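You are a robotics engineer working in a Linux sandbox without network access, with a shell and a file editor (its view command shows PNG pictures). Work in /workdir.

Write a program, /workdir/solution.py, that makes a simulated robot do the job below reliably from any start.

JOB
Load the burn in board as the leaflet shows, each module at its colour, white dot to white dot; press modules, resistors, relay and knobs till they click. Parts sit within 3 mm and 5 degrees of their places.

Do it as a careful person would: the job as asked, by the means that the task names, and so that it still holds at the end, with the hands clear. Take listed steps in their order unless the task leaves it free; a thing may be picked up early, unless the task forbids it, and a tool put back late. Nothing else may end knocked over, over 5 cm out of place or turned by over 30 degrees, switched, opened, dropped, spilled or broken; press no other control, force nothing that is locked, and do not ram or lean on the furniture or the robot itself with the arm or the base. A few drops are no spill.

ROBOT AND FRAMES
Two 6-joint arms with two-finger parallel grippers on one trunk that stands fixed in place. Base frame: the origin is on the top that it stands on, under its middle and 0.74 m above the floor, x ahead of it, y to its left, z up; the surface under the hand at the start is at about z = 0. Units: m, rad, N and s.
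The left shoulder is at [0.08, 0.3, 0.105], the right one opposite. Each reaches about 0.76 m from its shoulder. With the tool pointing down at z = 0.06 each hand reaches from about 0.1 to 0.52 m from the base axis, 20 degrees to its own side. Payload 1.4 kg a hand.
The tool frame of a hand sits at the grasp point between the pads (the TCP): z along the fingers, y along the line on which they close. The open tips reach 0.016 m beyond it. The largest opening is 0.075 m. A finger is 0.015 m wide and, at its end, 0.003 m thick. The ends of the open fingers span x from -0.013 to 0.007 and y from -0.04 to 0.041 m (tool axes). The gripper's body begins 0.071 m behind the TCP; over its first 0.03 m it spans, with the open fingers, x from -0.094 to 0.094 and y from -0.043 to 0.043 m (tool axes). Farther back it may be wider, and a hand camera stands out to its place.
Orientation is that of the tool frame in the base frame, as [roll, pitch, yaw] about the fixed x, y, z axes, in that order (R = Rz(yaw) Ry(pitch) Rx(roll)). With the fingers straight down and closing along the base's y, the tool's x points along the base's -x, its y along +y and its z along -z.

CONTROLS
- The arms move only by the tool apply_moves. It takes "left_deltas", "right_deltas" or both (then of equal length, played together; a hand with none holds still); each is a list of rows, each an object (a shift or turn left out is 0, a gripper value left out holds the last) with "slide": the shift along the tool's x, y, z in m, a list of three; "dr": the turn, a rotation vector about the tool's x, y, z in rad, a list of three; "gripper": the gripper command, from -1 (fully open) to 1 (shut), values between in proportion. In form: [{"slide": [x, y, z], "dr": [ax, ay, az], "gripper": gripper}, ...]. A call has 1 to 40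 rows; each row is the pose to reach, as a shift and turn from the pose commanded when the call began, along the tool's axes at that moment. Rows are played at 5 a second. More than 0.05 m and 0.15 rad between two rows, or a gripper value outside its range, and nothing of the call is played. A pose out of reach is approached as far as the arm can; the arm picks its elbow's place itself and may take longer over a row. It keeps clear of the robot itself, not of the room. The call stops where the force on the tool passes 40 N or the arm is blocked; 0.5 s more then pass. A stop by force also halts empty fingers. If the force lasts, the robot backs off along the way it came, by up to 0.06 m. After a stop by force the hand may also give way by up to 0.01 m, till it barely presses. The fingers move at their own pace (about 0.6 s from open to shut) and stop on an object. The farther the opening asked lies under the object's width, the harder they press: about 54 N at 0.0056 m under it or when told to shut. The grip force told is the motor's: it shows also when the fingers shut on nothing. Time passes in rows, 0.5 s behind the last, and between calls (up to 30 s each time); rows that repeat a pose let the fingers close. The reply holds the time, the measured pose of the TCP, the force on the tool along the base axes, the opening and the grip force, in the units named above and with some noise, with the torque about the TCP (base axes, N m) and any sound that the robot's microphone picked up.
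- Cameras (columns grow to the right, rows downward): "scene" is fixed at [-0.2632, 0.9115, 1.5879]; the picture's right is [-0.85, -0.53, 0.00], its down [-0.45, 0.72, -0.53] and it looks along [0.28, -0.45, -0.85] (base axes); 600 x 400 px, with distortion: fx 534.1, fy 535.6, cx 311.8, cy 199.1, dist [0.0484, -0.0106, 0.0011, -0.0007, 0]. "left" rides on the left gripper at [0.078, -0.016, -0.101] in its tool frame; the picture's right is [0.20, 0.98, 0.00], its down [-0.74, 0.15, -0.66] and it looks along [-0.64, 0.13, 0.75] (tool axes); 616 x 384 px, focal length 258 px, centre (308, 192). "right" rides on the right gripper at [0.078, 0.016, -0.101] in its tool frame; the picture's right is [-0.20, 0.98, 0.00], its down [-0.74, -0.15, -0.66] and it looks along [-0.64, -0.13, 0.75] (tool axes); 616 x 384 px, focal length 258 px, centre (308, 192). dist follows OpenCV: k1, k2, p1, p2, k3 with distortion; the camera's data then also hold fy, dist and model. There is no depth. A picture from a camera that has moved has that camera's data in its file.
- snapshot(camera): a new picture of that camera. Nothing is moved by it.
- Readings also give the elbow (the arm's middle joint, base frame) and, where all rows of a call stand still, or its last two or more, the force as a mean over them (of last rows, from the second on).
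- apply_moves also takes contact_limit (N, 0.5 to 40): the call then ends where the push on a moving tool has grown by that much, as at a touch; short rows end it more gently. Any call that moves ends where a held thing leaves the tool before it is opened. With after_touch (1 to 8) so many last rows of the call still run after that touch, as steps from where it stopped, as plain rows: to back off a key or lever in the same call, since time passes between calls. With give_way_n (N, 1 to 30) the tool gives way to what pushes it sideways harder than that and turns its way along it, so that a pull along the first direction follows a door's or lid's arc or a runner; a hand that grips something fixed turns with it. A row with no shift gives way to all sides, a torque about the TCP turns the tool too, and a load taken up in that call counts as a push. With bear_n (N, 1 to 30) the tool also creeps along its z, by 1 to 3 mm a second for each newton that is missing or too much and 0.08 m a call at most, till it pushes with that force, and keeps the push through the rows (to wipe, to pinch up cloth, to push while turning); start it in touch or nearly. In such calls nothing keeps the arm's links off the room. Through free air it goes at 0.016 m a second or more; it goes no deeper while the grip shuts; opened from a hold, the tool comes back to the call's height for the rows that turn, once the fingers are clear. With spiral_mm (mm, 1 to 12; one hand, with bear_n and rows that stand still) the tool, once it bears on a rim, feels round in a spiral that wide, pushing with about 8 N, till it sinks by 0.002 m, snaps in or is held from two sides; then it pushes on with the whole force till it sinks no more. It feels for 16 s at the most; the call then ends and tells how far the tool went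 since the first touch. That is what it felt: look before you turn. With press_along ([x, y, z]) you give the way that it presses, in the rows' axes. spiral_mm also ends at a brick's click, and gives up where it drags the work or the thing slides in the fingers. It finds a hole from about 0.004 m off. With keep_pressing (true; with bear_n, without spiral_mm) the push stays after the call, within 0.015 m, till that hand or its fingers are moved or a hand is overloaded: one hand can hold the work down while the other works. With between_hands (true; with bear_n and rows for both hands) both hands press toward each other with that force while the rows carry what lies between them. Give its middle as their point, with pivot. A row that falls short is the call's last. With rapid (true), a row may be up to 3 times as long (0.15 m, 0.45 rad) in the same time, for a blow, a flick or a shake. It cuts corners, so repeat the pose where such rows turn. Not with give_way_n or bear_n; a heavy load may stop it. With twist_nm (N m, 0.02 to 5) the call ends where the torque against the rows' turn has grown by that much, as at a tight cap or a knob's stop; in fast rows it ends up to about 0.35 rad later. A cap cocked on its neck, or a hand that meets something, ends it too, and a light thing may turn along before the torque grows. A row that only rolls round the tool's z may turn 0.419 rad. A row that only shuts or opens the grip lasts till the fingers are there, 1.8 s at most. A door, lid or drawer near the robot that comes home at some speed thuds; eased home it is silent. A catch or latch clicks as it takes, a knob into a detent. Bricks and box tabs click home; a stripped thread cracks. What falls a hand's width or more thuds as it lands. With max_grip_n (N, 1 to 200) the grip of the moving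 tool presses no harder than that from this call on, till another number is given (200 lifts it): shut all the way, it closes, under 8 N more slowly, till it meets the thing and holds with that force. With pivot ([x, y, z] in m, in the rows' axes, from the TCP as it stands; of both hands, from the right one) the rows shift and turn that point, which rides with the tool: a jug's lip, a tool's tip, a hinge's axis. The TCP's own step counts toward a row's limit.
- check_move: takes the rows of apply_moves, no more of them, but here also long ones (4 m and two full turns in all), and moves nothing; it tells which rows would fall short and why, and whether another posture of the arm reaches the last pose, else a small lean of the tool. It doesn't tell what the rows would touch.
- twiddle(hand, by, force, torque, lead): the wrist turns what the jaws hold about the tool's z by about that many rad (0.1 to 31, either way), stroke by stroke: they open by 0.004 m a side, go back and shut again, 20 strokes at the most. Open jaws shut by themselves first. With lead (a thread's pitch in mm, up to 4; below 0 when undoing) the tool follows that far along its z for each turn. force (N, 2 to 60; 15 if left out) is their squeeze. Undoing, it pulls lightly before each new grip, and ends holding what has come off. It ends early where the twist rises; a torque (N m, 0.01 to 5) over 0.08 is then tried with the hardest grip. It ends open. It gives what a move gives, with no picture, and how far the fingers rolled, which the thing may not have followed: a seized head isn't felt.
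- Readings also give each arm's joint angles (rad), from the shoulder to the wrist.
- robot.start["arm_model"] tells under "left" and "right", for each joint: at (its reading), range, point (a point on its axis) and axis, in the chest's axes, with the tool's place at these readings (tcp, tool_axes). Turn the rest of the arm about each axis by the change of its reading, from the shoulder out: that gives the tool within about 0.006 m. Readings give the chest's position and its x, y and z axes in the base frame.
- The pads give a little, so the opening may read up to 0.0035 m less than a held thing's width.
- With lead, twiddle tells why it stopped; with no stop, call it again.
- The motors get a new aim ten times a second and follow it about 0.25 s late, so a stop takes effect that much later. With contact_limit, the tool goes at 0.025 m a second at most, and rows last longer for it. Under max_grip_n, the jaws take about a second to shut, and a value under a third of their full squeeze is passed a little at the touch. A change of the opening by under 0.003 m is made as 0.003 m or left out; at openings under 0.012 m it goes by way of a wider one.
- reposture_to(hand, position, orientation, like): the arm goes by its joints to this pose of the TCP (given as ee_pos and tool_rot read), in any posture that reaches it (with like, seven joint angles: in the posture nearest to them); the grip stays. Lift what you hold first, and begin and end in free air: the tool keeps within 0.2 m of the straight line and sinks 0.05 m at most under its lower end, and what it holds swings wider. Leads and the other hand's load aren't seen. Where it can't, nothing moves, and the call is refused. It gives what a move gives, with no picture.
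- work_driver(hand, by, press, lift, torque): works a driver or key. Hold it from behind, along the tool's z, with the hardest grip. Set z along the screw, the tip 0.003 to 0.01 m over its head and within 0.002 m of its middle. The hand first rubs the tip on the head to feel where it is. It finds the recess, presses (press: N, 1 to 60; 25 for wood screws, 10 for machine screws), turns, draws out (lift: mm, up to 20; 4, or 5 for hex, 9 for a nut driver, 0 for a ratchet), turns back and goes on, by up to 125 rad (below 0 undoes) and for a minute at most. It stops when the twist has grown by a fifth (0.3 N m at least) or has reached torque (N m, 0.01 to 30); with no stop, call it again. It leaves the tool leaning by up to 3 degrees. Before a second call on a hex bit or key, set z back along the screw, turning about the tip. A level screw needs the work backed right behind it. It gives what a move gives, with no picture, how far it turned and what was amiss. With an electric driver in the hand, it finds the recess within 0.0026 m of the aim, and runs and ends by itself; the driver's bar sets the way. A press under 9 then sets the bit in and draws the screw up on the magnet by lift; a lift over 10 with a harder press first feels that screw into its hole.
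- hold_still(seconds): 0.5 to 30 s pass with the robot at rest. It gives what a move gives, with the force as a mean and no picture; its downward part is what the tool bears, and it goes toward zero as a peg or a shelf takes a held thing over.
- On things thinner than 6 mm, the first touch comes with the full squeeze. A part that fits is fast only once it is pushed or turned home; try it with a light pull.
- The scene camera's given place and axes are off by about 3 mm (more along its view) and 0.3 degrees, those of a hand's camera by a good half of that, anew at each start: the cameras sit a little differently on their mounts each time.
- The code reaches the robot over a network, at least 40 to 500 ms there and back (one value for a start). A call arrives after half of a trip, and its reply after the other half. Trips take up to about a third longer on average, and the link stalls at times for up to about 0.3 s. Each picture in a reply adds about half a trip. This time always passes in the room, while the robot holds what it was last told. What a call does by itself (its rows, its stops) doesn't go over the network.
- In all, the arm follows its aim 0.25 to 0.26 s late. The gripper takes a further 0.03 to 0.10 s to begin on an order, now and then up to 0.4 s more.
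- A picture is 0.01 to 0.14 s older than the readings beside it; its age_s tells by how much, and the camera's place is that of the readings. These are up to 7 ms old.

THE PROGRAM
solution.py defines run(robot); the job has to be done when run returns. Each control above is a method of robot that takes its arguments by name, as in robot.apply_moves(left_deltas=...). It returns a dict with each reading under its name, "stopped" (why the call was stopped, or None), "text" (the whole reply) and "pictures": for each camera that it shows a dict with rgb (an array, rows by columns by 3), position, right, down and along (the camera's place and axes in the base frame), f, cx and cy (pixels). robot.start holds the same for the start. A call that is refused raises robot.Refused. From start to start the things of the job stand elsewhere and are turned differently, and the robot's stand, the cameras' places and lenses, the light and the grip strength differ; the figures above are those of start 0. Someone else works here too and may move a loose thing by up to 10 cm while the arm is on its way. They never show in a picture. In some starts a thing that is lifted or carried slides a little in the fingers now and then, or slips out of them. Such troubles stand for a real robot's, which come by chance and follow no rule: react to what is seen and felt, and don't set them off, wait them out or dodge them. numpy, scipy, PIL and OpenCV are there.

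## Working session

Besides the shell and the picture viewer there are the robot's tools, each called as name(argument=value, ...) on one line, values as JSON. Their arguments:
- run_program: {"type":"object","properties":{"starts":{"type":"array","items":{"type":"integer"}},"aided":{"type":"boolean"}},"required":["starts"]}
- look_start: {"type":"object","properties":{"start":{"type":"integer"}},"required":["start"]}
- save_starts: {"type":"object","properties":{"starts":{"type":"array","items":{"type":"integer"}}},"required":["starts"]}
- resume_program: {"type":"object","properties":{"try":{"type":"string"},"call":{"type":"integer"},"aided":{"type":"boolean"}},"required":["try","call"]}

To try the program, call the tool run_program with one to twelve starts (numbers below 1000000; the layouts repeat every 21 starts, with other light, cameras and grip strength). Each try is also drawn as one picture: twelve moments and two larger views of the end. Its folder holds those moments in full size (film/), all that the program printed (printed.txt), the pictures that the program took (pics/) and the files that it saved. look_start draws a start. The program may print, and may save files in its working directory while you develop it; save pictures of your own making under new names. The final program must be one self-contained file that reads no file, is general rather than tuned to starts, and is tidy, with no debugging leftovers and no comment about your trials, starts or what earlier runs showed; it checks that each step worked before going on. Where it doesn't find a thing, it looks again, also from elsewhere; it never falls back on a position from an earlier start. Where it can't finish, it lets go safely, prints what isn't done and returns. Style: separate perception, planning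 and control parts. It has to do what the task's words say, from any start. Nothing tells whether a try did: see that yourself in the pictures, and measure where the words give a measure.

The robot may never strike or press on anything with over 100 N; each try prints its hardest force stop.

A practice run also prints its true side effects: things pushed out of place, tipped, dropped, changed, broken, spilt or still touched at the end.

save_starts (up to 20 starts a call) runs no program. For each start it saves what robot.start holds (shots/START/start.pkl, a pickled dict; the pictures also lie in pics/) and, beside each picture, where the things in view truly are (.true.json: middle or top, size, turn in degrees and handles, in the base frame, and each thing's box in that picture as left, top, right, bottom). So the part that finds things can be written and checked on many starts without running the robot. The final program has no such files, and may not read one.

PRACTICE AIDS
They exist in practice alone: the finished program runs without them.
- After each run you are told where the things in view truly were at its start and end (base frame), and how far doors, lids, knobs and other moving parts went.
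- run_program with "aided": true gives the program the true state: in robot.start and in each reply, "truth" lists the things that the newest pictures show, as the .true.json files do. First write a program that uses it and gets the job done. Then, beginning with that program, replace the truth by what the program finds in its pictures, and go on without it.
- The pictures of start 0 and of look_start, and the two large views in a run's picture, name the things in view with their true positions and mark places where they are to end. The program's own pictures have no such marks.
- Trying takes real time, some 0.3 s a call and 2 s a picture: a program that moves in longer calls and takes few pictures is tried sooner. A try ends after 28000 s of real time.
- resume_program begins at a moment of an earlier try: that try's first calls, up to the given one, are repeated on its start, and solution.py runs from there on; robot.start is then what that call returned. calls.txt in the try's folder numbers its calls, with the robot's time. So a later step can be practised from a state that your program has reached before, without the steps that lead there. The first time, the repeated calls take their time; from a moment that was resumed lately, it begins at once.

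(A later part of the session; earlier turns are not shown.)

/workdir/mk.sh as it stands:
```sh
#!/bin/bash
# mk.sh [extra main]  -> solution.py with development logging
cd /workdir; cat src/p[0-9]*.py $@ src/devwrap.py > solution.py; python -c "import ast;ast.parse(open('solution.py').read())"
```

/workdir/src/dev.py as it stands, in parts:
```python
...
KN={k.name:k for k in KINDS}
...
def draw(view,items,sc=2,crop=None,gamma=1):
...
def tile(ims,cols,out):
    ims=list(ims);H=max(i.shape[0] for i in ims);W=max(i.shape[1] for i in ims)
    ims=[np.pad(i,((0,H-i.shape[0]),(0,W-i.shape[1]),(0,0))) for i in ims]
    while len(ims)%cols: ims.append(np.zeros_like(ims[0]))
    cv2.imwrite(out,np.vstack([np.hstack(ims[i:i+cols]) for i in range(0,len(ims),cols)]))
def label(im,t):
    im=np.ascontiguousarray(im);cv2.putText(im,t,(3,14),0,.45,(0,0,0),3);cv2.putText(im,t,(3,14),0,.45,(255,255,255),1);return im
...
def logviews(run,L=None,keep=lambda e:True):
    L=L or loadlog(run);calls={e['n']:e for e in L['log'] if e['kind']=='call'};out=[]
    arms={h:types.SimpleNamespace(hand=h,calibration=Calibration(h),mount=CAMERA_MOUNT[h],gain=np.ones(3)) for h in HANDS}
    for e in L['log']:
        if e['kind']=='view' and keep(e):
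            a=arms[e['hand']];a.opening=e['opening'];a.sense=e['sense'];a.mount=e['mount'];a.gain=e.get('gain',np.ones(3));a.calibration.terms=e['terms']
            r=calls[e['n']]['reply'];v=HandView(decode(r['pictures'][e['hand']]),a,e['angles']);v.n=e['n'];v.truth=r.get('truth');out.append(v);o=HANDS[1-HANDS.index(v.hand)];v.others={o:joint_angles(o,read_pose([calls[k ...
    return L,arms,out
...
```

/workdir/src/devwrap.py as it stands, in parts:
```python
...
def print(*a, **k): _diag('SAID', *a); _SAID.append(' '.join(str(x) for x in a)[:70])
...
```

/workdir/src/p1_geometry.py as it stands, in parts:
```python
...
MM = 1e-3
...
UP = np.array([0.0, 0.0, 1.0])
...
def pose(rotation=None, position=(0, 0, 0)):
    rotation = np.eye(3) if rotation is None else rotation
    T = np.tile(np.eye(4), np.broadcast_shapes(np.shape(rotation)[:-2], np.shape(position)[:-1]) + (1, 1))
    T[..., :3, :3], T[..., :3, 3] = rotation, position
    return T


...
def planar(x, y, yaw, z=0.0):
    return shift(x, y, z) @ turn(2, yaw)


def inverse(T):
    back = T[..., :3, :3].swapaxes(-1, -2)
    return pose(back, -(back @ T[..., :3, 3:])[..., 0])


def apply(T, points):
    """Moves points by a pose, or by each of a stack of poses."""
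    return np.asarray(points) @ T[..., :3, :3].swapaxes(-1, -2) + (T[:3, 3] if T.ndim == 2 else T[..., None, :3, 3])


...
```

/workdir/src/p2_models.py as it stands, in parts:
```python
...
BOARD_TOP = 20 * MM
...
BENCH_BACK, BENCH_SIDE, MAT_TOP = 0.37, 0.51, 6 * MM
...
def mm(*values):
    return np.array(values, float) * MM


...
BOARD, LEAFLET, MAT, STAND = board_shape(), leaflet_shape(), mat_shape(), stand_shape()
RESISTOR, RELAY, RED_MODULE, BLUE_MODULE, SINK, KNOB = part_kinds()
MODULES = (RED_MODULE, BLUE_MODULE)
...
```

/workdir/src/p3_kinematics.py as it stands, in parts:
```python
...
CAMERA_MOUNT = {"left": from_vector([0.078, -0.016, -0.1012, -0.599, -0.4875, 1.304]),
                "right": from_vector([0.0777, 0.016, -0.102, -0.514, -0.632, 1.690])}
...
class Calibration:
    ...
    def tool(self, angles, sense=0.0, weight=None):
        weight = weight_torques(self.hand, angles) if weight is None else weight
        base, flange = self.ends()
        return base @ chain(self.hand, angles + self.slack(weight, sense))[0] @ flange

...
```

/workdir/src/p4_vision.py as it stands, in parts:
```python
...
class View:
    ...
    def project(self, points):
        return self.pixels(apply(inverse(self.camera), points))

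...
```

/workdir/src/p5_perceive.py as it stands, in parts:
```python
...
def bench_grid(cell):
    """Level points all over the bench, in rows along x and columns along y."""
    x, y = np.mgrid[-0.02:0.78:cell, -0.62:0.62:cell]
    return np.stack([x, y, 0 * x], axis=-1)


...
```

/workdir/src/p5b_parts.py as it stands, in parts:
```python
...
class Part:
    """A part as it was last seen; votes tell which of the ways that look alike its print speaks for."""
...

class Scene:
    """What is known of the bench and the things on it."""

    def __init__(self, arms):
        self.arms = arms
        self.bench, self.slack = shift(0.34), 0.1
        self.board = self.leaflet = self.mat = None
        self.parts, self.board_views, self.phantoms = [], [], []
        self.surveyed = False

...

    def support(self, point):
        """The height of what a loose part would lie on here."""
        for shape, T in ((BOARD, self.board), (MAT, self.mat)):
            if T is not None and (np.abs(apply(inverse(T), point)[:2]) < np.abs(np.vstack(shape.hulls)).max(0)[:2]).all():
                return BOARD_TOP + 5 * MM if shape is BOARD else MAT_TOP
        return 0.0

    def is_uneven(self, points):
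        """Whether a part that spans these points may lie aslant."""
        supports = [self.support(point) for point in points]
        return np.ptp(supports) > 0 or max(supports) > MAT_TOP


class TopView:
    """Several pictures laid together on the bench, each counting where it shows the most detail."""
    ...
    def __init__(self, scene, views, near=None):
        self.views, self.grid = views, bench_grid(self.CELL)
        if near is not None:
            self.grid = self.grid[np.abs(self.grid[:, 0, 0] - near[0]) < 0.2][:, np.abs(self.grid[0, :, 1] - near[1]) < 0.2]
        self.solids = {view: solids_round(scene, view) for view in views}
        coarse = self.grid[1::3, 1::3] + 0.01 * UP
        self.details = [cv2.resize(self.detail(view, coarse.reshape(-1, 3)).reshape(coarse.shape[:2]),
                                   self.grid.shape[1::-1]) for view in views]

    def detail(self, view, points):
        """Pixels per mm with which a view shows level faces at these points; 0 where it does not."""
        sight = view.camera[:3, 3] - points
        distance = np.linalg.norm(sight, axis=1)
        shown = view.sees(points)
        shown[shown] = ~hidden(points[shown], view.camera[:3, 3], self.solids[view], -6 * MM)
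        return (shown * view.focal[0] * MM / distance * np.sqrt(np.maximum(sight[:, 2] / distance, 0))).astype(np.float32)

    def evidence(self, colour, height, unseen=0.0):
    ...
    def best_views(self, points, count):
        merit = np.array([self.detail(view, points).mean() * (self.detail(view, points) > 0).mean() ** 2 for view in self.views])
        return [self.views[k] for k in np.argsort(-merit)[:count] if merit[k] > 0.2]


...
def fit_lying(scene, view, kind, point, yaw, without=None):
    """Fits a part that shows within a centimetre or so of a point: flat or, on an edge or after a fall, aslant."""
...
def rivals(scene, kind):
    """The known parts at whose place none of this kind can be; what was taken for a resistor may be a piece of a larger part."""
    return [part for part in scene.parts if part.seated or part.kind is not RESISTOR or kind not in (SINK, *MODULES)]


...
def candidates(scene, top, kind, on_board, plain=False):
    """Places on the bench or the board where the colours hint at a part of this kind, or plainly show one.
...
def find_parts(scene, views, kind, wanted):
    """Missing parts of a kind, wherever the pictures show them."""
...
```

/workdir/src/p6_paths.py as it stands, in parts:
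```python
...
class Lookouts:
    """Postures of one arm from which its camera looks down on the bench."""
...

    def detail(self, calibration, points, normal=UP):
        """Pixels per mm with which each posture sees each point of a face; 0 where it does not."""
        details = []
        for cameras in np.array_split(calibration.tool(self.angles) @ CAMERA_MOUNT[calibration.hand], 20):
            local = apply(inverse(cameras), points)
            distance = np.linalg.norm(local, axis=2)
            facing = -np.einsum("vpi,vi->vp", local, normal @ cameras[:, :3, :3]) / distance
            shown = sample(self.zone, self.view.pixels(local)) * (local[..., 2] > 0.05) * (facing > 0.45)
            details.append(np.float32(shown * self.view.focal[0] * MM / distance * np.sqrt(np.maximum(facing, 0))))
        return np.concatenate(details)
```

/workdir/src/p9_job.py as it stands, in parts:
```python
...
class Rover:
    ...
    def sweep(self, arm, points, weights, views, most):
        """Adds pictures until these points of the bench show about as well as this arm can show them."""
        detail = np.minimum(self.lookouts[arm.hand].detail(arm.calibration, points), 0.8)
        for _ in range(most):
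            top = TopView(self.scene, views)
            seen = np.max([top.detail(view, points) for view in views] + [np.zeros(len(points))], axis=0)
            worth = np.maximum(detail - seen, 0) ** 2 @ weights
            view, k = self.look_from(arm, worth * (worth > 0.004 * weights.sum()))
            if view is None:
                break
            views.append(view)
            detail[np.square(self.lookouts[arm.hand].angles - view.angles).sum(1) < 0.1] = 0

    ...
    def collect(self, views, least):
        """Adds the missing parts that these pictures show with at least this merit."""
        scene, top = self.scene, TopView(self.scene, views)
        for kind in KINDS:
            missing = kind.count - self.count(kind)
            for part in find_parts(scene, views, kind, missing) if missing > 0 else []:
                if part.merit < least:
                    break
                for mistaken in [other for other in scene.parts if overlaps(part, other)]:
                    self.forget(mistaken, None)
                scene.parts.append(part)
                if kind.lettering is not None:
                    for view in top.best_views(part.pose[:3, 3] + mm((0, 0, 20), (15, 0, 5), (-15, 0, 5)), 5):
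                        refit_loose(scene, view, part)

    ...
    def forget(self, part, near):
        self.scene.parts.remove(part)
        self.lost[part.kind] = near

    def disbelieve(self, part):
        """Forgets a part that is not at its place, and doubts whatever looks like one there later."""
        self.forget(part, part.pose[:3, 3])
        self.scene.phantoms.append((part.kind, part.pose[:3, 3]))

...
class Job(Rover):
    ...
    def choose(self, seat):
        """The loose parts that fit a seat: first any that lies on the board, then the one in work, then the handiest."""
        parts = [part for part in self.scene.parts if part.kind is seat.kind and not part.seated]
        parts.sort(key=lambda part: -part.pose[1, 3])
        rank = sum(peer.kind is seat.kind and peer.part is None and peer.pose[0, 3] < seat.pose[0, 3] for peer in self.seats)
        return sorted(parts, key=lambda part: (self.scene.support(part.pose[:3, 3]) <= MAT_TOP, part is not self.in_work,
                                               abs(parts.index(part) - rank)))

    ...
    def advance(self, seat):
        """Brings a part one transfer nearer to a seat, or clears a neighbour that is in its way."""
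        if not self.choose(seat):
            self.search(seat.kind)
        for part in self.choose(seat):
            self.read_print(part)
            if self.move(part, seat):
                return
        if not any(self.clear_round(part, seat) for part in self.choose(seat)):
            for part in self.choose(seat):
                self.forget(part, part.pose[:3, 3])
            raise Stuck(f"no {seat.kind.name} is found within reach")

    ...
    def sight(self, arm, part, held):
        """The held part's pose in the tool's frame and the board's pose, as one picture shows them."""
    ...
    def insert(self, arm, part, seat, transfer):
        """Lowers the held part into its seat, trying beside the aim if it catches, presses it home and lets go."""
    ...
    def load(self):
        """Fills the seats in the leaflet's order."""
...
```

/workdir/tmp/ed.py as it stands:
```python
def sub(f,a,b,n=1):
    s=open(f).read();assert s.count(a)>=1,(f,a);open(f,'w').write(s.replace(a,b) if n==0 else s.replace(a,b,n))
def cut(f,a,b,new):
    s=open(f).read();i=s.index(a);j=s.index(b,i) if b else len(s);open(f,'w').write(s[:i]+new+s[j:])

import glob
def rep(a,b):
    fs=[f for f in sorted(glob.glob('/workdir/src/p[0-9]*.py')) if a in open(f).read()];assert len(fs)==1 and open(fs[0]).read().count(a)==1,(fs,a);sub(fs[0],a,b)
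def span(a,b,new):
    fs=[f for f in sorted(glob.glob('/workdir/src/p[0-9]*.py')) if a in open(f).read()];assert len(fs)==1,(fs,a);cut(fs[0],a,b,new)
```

```bash
cd /workdir; cat > tmp/sr.py <<'E'
"sr.py run lo hi kind x y : replay of a search"
import sys;sys.path.insert(0,'/workdir/src')
from dev import *
run,lo,hi,kn,x,y=sys.argv[1:];lo,hi=int(lo),int(hi);P=np.array([float(x),float(y),0.015]);kind=KN[kn]
L,arms,vs=logviews(run,None,lambda e:lo<=e['n']<=hi)
st=[e for e in L['log'] if e['kind']=='plan' and e['n']<=lo][-1]
scene=Scene(arms);scene.board,scene.leaflet,scene.mat,scene.bench=st['board'],st['leaflet'],st['mat'],st['bench'];scene.surveyed=True;scene.slack=0
scene.parts=[Part(KN[n],T,m,0.,s) for k,(n,T,m,s) in enumerate(st['parts']) if k!=st['part']]
print([(p.kind.name,p.pose[:3,3].round(3).tolist()) for p in scene.parts if np.linalg.norm(p.pose[:3,3]-P)<.1], scene.board[:3,3])
top=TopView(scene,vs)
print([(v.n,v.hand[0],round(float(top.detail(v,P[None])[0]),2)) for v in vs])
for b in (False,True): print([(p.round(3).tolist(),) for p,_ in candidates(scene,top,kind,b)][:10])
print([(p.pose[:3,3],p.merit) for p in find_parts(scene,vs,kind,1)])
ims=[]
for v in vs:
    if top.detail(v,P[None])[0]>0:
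        u=v.project(P[None])[0];ims.append(label(draw(v,[],3,(u[0],u[1],50,40),1.3),str(v.n)))
tile(ims[:12],4,'/workdir/tmp/a.png')
E
python tmp/sr.py 020_start57 362 418 relay 0.224 -0.05
```

```text
[('knob', [0.21, -0.046, 0.009])] [ 0.3422 -0.0315  0.02  ]
[(364, 'r', 0.84), (366, 'r', 1.03), (368, 'r', 0.0), (370, 'r', 0.86), (372, 'r', 0.0), (375, 'r', 0.0), (377, 'r', 0.0), (379, 'r', 0.0), (382, 'l', 0.0), (384, 'l', 0.0), (386, 'l', 0.0), (388, 'l', 0.0), (390, 'l', 0.0), (392, 'l', 0.0), (395, 'r', 0.0), (397, 'r', 0.0), (399, 'r', 0.0), (401, 'r', 0.0), (403, 'r', 0.0), (405, 'r', 0.0), (408, 'l', 0.0), (410, 'l', 0.0), (412, 'l', 0.0), (414, 'l', 0.0), (416, 'l', 0.0), (418, 'l', 0.0)]
[]
[]
[]
```

```bash
cd /workdir; cat >> tmp/sr.py <<'E'
scene.parts=[p for p in scene.parts if p.seated or np.linalg.norm(p.pose[:3,3]-P)>.05]
print([(p.round(3).tolist(),) for p,_ in candidates(scene,top,kind,False)][:10])
print([(p.pose[:3,3],p.merit) for p in find_parts(scene,vs,kind,1)])
E
python tmp/sr.py 020_start57 362 418 relay 0.224 -0.05 | tail -2
```

```text
[([0.217, -0.05, 0.016],)]
[(array([ 0.2206, -0.0503,  0.011 ]), np.float64(2.223352952133496))]
```

View /workdir/tmp/a.png

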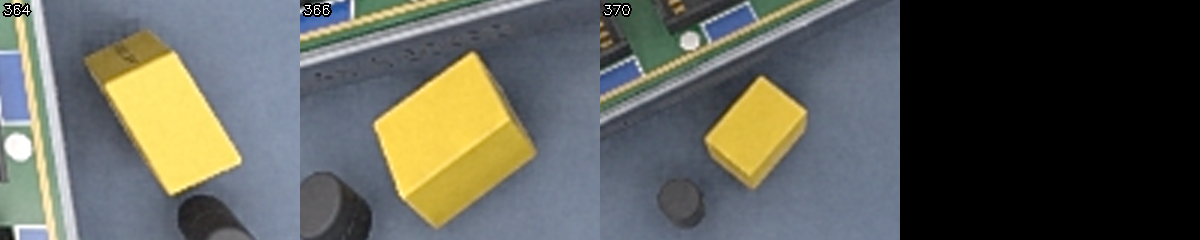

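```bash
cd /workdir; sed -i '/^scene.parts=\[p for p in scene.parts if p.seated or/,$d' tmp/sr.py; python tmp/sr.py 020_start57 1262 1337 knob 0.244 -0.018
```

```text
[('heat sink', [0.29, -0.031, 0.052]), ('red module', [0.29, -0.103, 0.033]), ('blue module', [0.29, -0.007, 0.033]), ('knob', [0.21, -0.046, 0.009]), ('red module', [0.291, 0.041, 0.033]), ('blue module', [0.29, -0.055, 0.033]), ('knob', [0.235, -0.041, 0.008])] [ 0.3422 -0.0315  0.02  ]
[(1263, 'r', 1.34), (1265, 'r', 0.96), (1269, 'l', 1.66), (1273, 'r', 0.0), (1275, 'r', 0.0), (1278, 'r', 0.58), (1280, 'r', 0.0), (1283, 'l', 0.68), (1285, 'l', 0.0), (1288, 'r', 0.0), (1290, 'r', 0.88), (1292, 'r', 0.0), (1294, 'r', 0.0), (1296, 'r', 0.52), (1298, 'r', 0.0), (1301, 'l', 0.0), (1303, 'l', 0.0), (1305, 'l', 0.0), (1307, 'l', 0.0), (1309, 'l', 0.0), (1311, 'l', 0.0), (1314, 'r', 0.0), (1316, 'r', 0.52), (1318, 'r', 0.0), (1320, 'r', 0.0), (1322, 'r', 0.59), (1324, 'r', 0.51), (1327, 'l', 0.0), (1329, 'l', 0.0), (1331, 'l', 0.0), (1333, 'l', 0.0), (1335, 'l', 0.0), (1337, 'l', 0.0)]
[([0.241, -0.02, 0.012],), ([0.088, 0.346, 0.012],), ([0.037, 0.253, 0.012],), ([0.091, -0.35, 0.012],), ([0.082, -0.248, 0.012],), ([0.091, 0.253, 0.012],), ([0.085, 0.214, 0.012],), ([0.055, -0.206, 0.012],), ([0.079, -0.212, 0.012],), ([0.679, 0.424, 0.012],)]
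[([0.382, -0.098, 0.052],), ([0.412, -0.137, 0.052],), ([0.382, 0.019, 0.052],), ([0.325, -0.092, 0.052],), ([0.316, -0.143, 0.052],), ([0.385, -0.059, 0.052],), ([0.418, -0.083, 0.052],), ([0.322, -0.056, 0.052],), ([0.319, 0.061, 0.052],), ([0.379, -0.137, 0.052],)]
[(array([ 0.2401, -0.0209,  0.008 ]), np.float64(1.39328019127562))]
```

View /workdir/tmp/a.png

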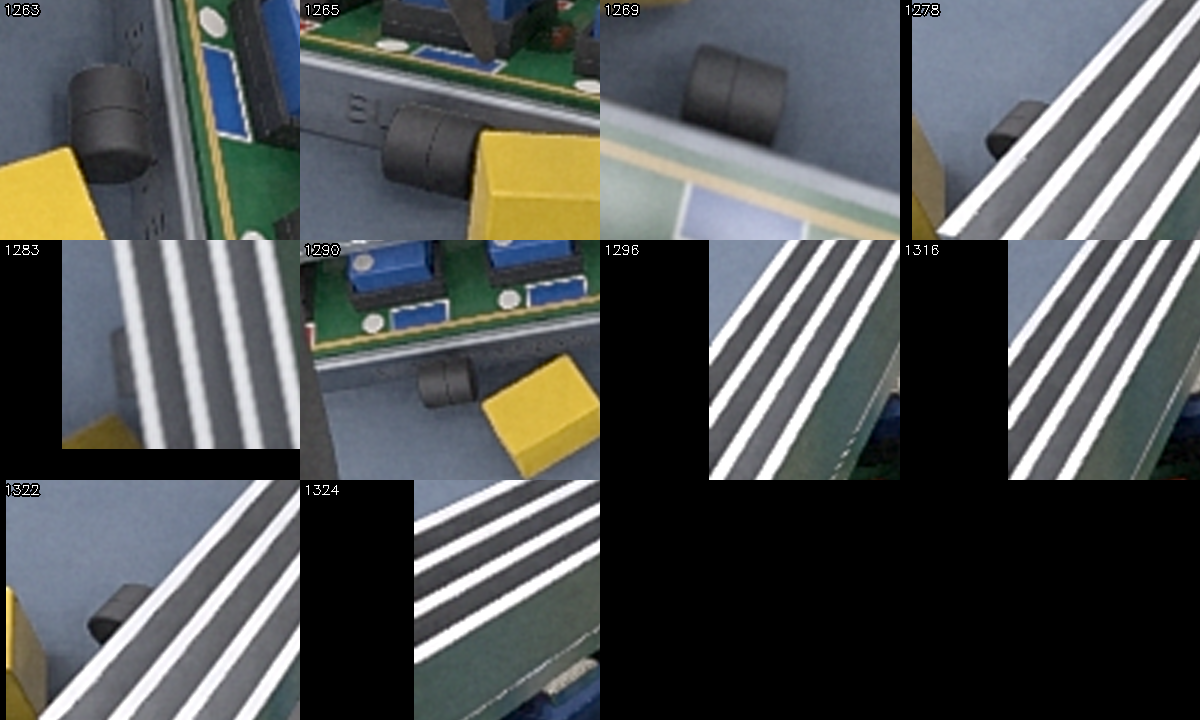

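```bash
cd /workdir; PYTHONPATH=tmp python - <<'E'
from ed import *
rep('''    """The known parts at whose place none of this kind can be; what was taken for a resistor may be a piece of a larger part."""
    return [part for part in scene.parts if part.seated or part.kind is not RESISTOR or kind not in (SINK, *MODULES)]
''','''    """The known parts at whose place none of this kind can be.

    A knob may have been knocked away, and what was taken for a resistor may be a piece of a larger part.
    """
    unsure = () if kind is KNOB else (KNOB, RESISTOR) if kind in (SINK, *MODULES) else (KNOB,)
    return [part for part in scene.parts if part.seated or part.kind not in unsure]
''')
rep('''                    self.forget(mistaken, None)''','''                    self.forget(mistaken, mistaken.pose[:3, 3])''')
rep('''            for part in self.choose(seat):
                self.forget(part, part.pose[:3, 3])
            raise Stuck''','''            for part in self.choose(seat):
                self.disbelieve(part)
            raise Stuck''')
rep('''    def support(self, point):
        """The height of what a loose part would lie on here."""
        for shape, T in ((BOARD, self.board), (MAT, self.mat)):
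            if T is not None and (np.abs(apply(inverse(T), point)[:2]) < np.abs(np.vstack(shape.hulls)).max(0)[:2]).all():
                return BOARD_TOP + 5 * MM if shape is BOARD else MAT_TOP
        return 0.0
''','''    def support(self, point):
        """The height of what a loose part would lie on here."""
        for shape, T in ((BOARD, self.board), (MAT, self.mat)):
            if T is not None and is_over(shape, T, point):
                return BOARD_TOP + 5 * MM if shape is BOARD else MAT_TOP
        return 0.0

    def openness(self, points, eye):
        """1 for each point of the bench that shows from an eye, and less for one behind the board and its load."""
        if not self.surveyed:
            return 1.0
        passing = points + (eye - points) * 35 * MM / eye[2]
        return np.where(is_over(BOARD, self.board, passing) & ~is_over(BOARD, self.board, points), 0.35, 1.0)
''')
rep('''class Scene:
    """What is known''','''def is_over(shape, T, points):
    """Which points lie over a level, oblong shape at T."""
    return (np.abs(apply(inverse(T), points)[..., :2]) < np.abs(np.vstack(shape.hulls)).max(0)[:2]).all(-1)


class Scene:
    """What is known''')
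rep('''        self.views, self.grid = views, bench_grid(self.CELL)
''','''        self.scene, self.views, self.grid = scene, views, bench_grid(self.CELL)
''')
rep('''        return (shown * view.focal[0] * MM / distance * np.sqrt(np.maximum(sight[:, 2] / distance, 0))).astype(np.float32)
''','''        detail = view.focal[0] * MM / distance * np.sqrt(np.maximum(sight[:, 2] / distance, 0))
        return (shown * detail * self.scene.openness(points, view.camera[:3, 3])).astype(np.float32)
''')
rep('''        detail = np.minimum(self.lookouts[arm.hand].detail(arm.calibration, points), 0.8)
        for _ in range(most):''','''        lookouts = self.lookouts[arm.hand]
        detail = np.minimum(lookouts.detail(arm.calibration, points), 0.8)
        for row, camera in zip(detail, lookouts.cameras(arm.calibration)):
            row *= self.scene.openness(points, camera[:3, 3])
        for _ in range(most):''')
rep('''            detail[np.square(self.lookouts[arm.hand].angles - view.angles).sum(1) < 0.1] = 0''','''            detail[np.square(lookouts.angles - view.angles).sum(1) < 0.1] = 0''')
rep('''    def detail(self, calibration, points, normal=UP):''','''    def cameras(self, calibration):
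        return calibration.tool(self.angles) @ CAMERA_MOUNT[calibration.hand]

    def detail(self, calibration, points, normal=UP):''')
rep('''np.array_split(calibration.tool(self.angles) @ CAMERA_MOUNT[calibration.hand], 20)''','''np.array_split(self.cameras(calibration), 20)''')
E
python tmp/sr.py 020_start57 362 366 relay 0.224 -0.05 | tail -3; python tmp/sr.py 020_start57 1277 1337 knob 0.244 -0.018 | tail -4
python - <<'E'
import sys;sys.path.insert(0,'/workdir/src')
from dev import *
L,arms,vs=logviews('020_start57',None,lambda e:e['n']==364)
lo=Lookouts('right',vs[0]);print(len(lo.angles), len(BOARD.hulls))
s=Scene(arms);s.board=planar(.34,0,-1.57,.02);s.surveyed=True;P=bench_grid(.025).reshape(-1,3)[:900]
t=time.time();[s.openness(P,c[:3,3]) for c in lo.cameras(arms['right'].calibration)];print(time.time()-t)
E
```

```text
[([0.22, -0.05, 0.016],)]
[([0.283, 0.064, 0.046],), ([0.346, 0.067, 0.046],)]
[(array([ 0.2205, -0.0503,  0.011 ]), np.float64(2.2249120348576277))]
[(1278, 'r', 0.2), (1280, 'r', 0.0), (1283, 'l', 0.24), (1285, 'l', 0.0), (1288, 'r', 0.0), (1290, 'r', 0.88), (1292, 'r', 0.0), (1294, 'r', 0.0), (1296, 'r', 0.18), (1298, 'r', 0.0), (1301, 'l', 0.0), (1303, 'l', 0.0), (1305, 'l', 0.0), (1307, 'l', 0.0), (1309, 'l', 0.0), (1311, 'l', 0.0), (1314, 'r', 0.0), (1316, 'r', 0.18), (1318, 'r', 0.0), (1320, 'r', 0.0), (1322, 'r', 0.21), (1324, 'r', 0.18), (1327, 'l', 0.0), (1329, 'l', 0.0), (1331, 'l', 0.0), (1333, 'l', 0.0), (1335, 'l', 0.0), (1337, 'l', 0.0)]
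[([0.238, -0.017, 0.012],), ([0.091, -0.35, 0.012],), ([0.088, 0.346, 0.012],), ([0.037, 0.253, 0.012],), ([0.091, 0.253, 0.012],), ([0.082, -0.248, 0.012],), ([0.085, 0.214, 0.012],), ([0.055, -0.206, 0.012],), ([0.079, -0.212, 0.012],), ([0.679, 0.424, 0.012],)]
[([0.415, -0.137, 0.052],), ([0.382, -0.098, 0.052],), ([0.322, -0.053, 0.052],), ([0.382, 0.019, 0.052],), ([0.322, -0.02, 0.052],), ([0.325, -0.092, 0.052],), ([0.382, -0.14, 0.052],), ([0.316, -0.143, 0.052],), ([0.385, -0.059, 0.052],), ([0.415, -0.164, 0.052],)]
[(array([ 0.4151, -0.1234,  0.0344]), np.float64(0.916621631743086))]
2433 62
0.35912013053894043
```

```bash
cd /workdir; cat >> tmp/sr.py <<'E'
ims=[]
for v in top.best_views(P + mm((0, 0, 10), (15, 0, -4), (-15, 0, -4), (0, 15, -4), (0, -15, -4)), 4):
    f,_=fit_lying(scene,v,kind,P-(0,0,.003),0.)
    print(v.n,f.quality,f.match,f.count,(v.camera@f.pose)[:3].round(3).tolist())
    u=v.project(P[None])[0];ims.append(label(draw(v,[(kind.shape,f.pose)],6,(u[0],u[1],40,30),1.3),str(v.n)))
tile(ims,2,'/workdir/tmp/b.png')
E
python tmp/sr.py 020_start57 1262 1337 knob 0.240 -0.02 | tail -5; grep -n "def colour_score" -B2 -A25 src/p4_vision.py; grep -n "def evidence" -A32 src/p4_vision.py; grep -n "knob" -i -B1 -A10 src/p2_models.py | sed -n 1,60p
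```

```text
[(array([ 0.2401, -0.0209,  0.008 ]), np.float64(1.39328019127562))]
1269 0.5365263797538783 0.8694652715770618 23 [[1.0, -0.0, 0.024, 0.24], [-0.024, -0.019, 1.0, -0.021], [0.0, -1.0, -0.019, 0.008]]
1263 0.3214107852455305 0.8826935900114478 18 [[0.96, 0.202, -0.194, 0.232], [0.177, 0.099, 0.979, -0.026], [0.217, -0.974, 0.059, 0.023]]
1265 0.5270009155922151 0.834307642430377 23 [[1.0, -0.001, 0.002, 0.247], [-0.002, 0.016, 1.0, -0.015], [-0.001, -1.0, 0.016, 0.006]]
1290 0.31744133716763473 0.941320604377369 18 [[0.97, -0.003, 0.244, 0.239], [-0.244, -0.017, 0.97, -0.018], [0.001, -1.0, -0.017, 0.009]]
159-
160-
161:def colour_score(view, shape, poses, blur=1.0):
162-    """For each pose in the camera's frame: pixels that agree with the shape's colours less those that don't, and all that show."""
163-    rotation, place = poses[:, :3, :3].astype(np.float32), poses[:, None, :3, 3].astype(np.float32)
164-    score, shown = np.zeros(len(poses)), np.zeros(len(poses))
165-    for colour, patches in shape.patches.items():
166-        patches = patches.astype(np.float32)
167-        local = patches[:, :3] @ rotation.transpose(0, 2, 1) + place
168-        normals = patches[:, 3:6] @ rotation.transpose(0, 2, 1)
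169-        facing = np.maximum(-(normals * local).sum(2), 0)
170-        area = patches[:, 6] * facing * view.focal.prod() / np.maximum(local[..., 2], 0.05) ** 3
171-        uv = view.pixels(local)
172-        area *= sample(view.free, uv)
173-        evidence = sample(view.evidence(colour, blur), uv)
174-        if colour == "white":
175-            evidence = np.where(normals @ view.camera[2, :3] > 0.6, evidence, sample(view.evidence("shaded", blur), uv))
176-        score += (area * evidence).sum(1)
177-        shown += np.abs(area).sum(1)
178-    return score, shown
179-
180-
181-def search_pose(view, shape, T, root, rounds=7, count=160, blurs=(2.0, 1.0)):
182-    """Narrows a cloud of poses round T down to those that match the colours best.
183-
184-    The columns of root are independent moves, in the shape's frame, of one standard deviation each.
185-    """
186-    rng = np.random.default_rng(0)
46:    def evidence(self, colour, blur=1.0):
47-        """A map that is 1 where the colour shows, -1 where it does not and 0 where nothing is known."""
48-        signed = (2 * COLOUR_MAPS[colour](*cv2.split(self.rgb)) - 1) * self.free
49-        return cv2.GaussianBlur(signed.astype(np.float32), (0, 0), blur)
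50-
51-    def cover(self, corners):
52-        """Leaves out of the colour maps what lies behind a solid, given by its corners in the camera's frame."""
53-        outline = cv2.convexHull(self.pixels(corners).astype(np.float32)).round().astype(np.int32)
54-        cv2.fillConvexPoly(self.free, outline, 0)
55-        cv2.polylines(self.free, [outline], True, 0, 3)
56-
57-
58-def camera_pose(picture):
59-    u, _, v = np.linalg.svd(np.array([picture["right"], picture["down"], picture["along"]], float).T)
60-    return pose(u @ v, picture["position"])
61-
62-
63-def sample(image, uv):
64-    """Bilinear samples of an image at an array of pixel positions."""
65-    flat = uv.reshape(-1, 2).astype(np.float32)
66-    padded = np.resize(flat, (len(flat) // 1000 + 1, 1000, 2)) if len(flat) else np.zeros((1, 1, 2), np.float32)
67-    values = cv2.remap(image, padded, None, cv2.INTER_LINEAR, borderMode=cv2.BORDER_REPLICATE)
68-    return values.reshape(-1, *image.shape[2:])[:len(flat)].reshape(*uv.shape[:-1], *image.shape[2:])
69-
70-
71-def ramp(x, low, high):
72-    return np.clip((x - low) / (high - low), 0, 1)
73-
74-
75-def visible_edges(view, shape, T, blockers=None):
76-    """The edge samples that show when the shape stands at T in the camera's frame."""
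77-    edges = shape.edges
78-    eye = inverse(T)[:3, 3]
83-class Lettering:
84:    """A line of print on a part, or a knob's hole: its frame, with z out of the face, and its half length and height."""
85-    text: str
86-    frame: np.ndarray
87-    half: np.ndarray
88-
89-
90-@dataclass(eq=False)
91-class Kind:
92-    """A kind of part. Its frame lies at its middle, with the axes of the board once it is in place.
93-
94-    same_use holds the turns after which it still fits its seat, same_look those that only its print
--
144-
145:def knob_shape(radius=8 * MM, half=9 * MM):
146-    shape = Shape(2 * MM)
147-    shape.block(circle(0, 0, radius, 8), -half, half)
148-    shape.prism(circle(0, 0, radius - 0.1 * MM, 40), 0.6 * MM - half, half - 0.6 * MM, smooth=True, solid=False)
149-    ring = np.c_[circle(0, 0, 1, 16), np.zeros(16)]
150-    for z in np.linspace(-0.8, 0.8, 5) * half:
151-        shape.paint("black", ring * radius + z * UP, ring, radius * half * np.pi / 20)
152-    for side, share in itertools.product((-1, 1), (0.5, 0.87)):
153-        shape.paint("black", ring * radius * share + side * half * UP, side * UP, np.pi * radius ** 2 / 32)
154-    return shape
155-
--
177-    single, both_ways, round_about = (turn(2, np.arange(n) * 2 * np.pi / n).round(12) for n in (1, 2, 24))
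178:    resistor, relay, module, knob, sink = mm((14, 6, 14), (11, 11, 16), (13, 20, 8.5), (8, 8, 9), (118, 15, 10.5))
179-    depth, two_ways = SOCKET_RIM - SOCKET_FLOOR, FACES_UP[:2]
180-    return (Kind("resistor", "white", resistor, plain_shape("white", resistor), 4, both_ways, box_turns(resistor), two_ways,
181-                 depth, Lettering("5W 47R", shift(*mm(0, -6, 4.2)) @ turn(0, np.pi / 2), mm(10.5, 2))),
182-            Kind("relay", "yellow", relay, plain_shape("yellow", relay), 1, single, box_turns(relay), two_ways,
183-                 depth, Lettering("RELAY", shift(z=16 * MM), mm(8, 1.85))),
184-            Kind("red module", "red", module, module_shape("red"), 4, single, single, FACES_UP, depth),
185-            Kind("blue module", "blue", module, module_shape("blue"), 4, single, single, FACES_UP, depth),
186-            Kind("heat sink", "white", sink, sink_shape(), 2, both_ways, both_ways, single, PIN_TOP - POST_SHOULDER),
187:            Kind("knob", "black", knob, knob_shape(), 4, round_about, np.concatenate([round_about, round_about @ FACES_UP[-1]]),
188:                 two_ways, 11 * MM, Lettering("", FACES_UP[-1] @ shift(z=knob[2]), mm(3.5, 3.5))))
189-
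190-
191-@lru_cache(maxsize=None)
192-def part_points(kind):
193-    return np.vstack([surface_points(corners, 6 * MM) for corners in kind.shape.hulls])
194-
195-
196-def stand_shape():
197-    """The robot's own mast and bases."""
198-    shape = Shape()
--
252-BOARD, LEAFLET, MAT, STAND = board_shape(), leaflet_shape(), mat_shape(), stand_shape()
253:RESISTOR, RELAY, RED_MODULE, BLUE_MODULE, SINK, KNOB = part_kinds()
254-MODULES = (RED_MODULE, BLUE_MODULE)
255:KINDS = (SINK, *MODULES, RELAY, RESISTOR, KNOB)
```

View /workdir/tmp/b.png

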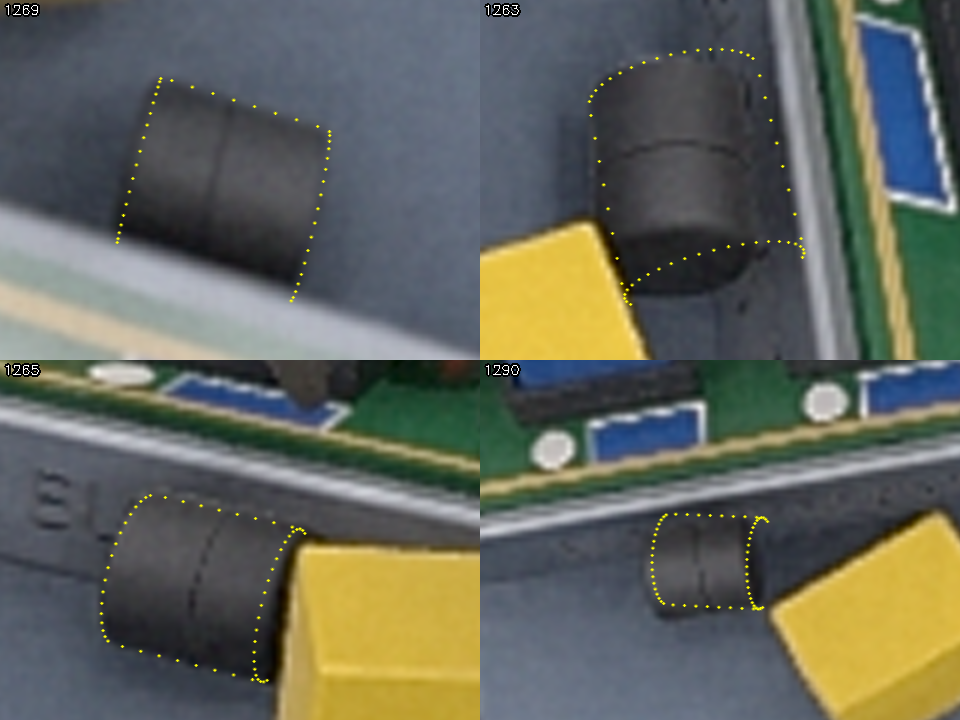

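```bash
cd /workdir; ./mk.sh; python tmp/undef.py; cat tmp/said.sh
```

```text
undefined set()
unused []
write-only attributes {'chain'}
unknown attributes set()
#!/bin/bash
for r in "$@"; do echo "== $r $(grep -c 'home 1' runs/$r/diag.txt)"; grep "SAID\|NEWC\|tap \|REFUSED" runs/$r/diag.txt | sed 's/ SAID//; s/ the / /g; s/hybrid //; s/ in fingers and board do not both show/ NOSHOW/; s/ module/M/g; s/resistor/R/g; s/is not where it was/GONE/; s/fell short: stopped in row//; s/(hand on something.*//' | cut -c1-75 | paste -sd'|' ; done
```

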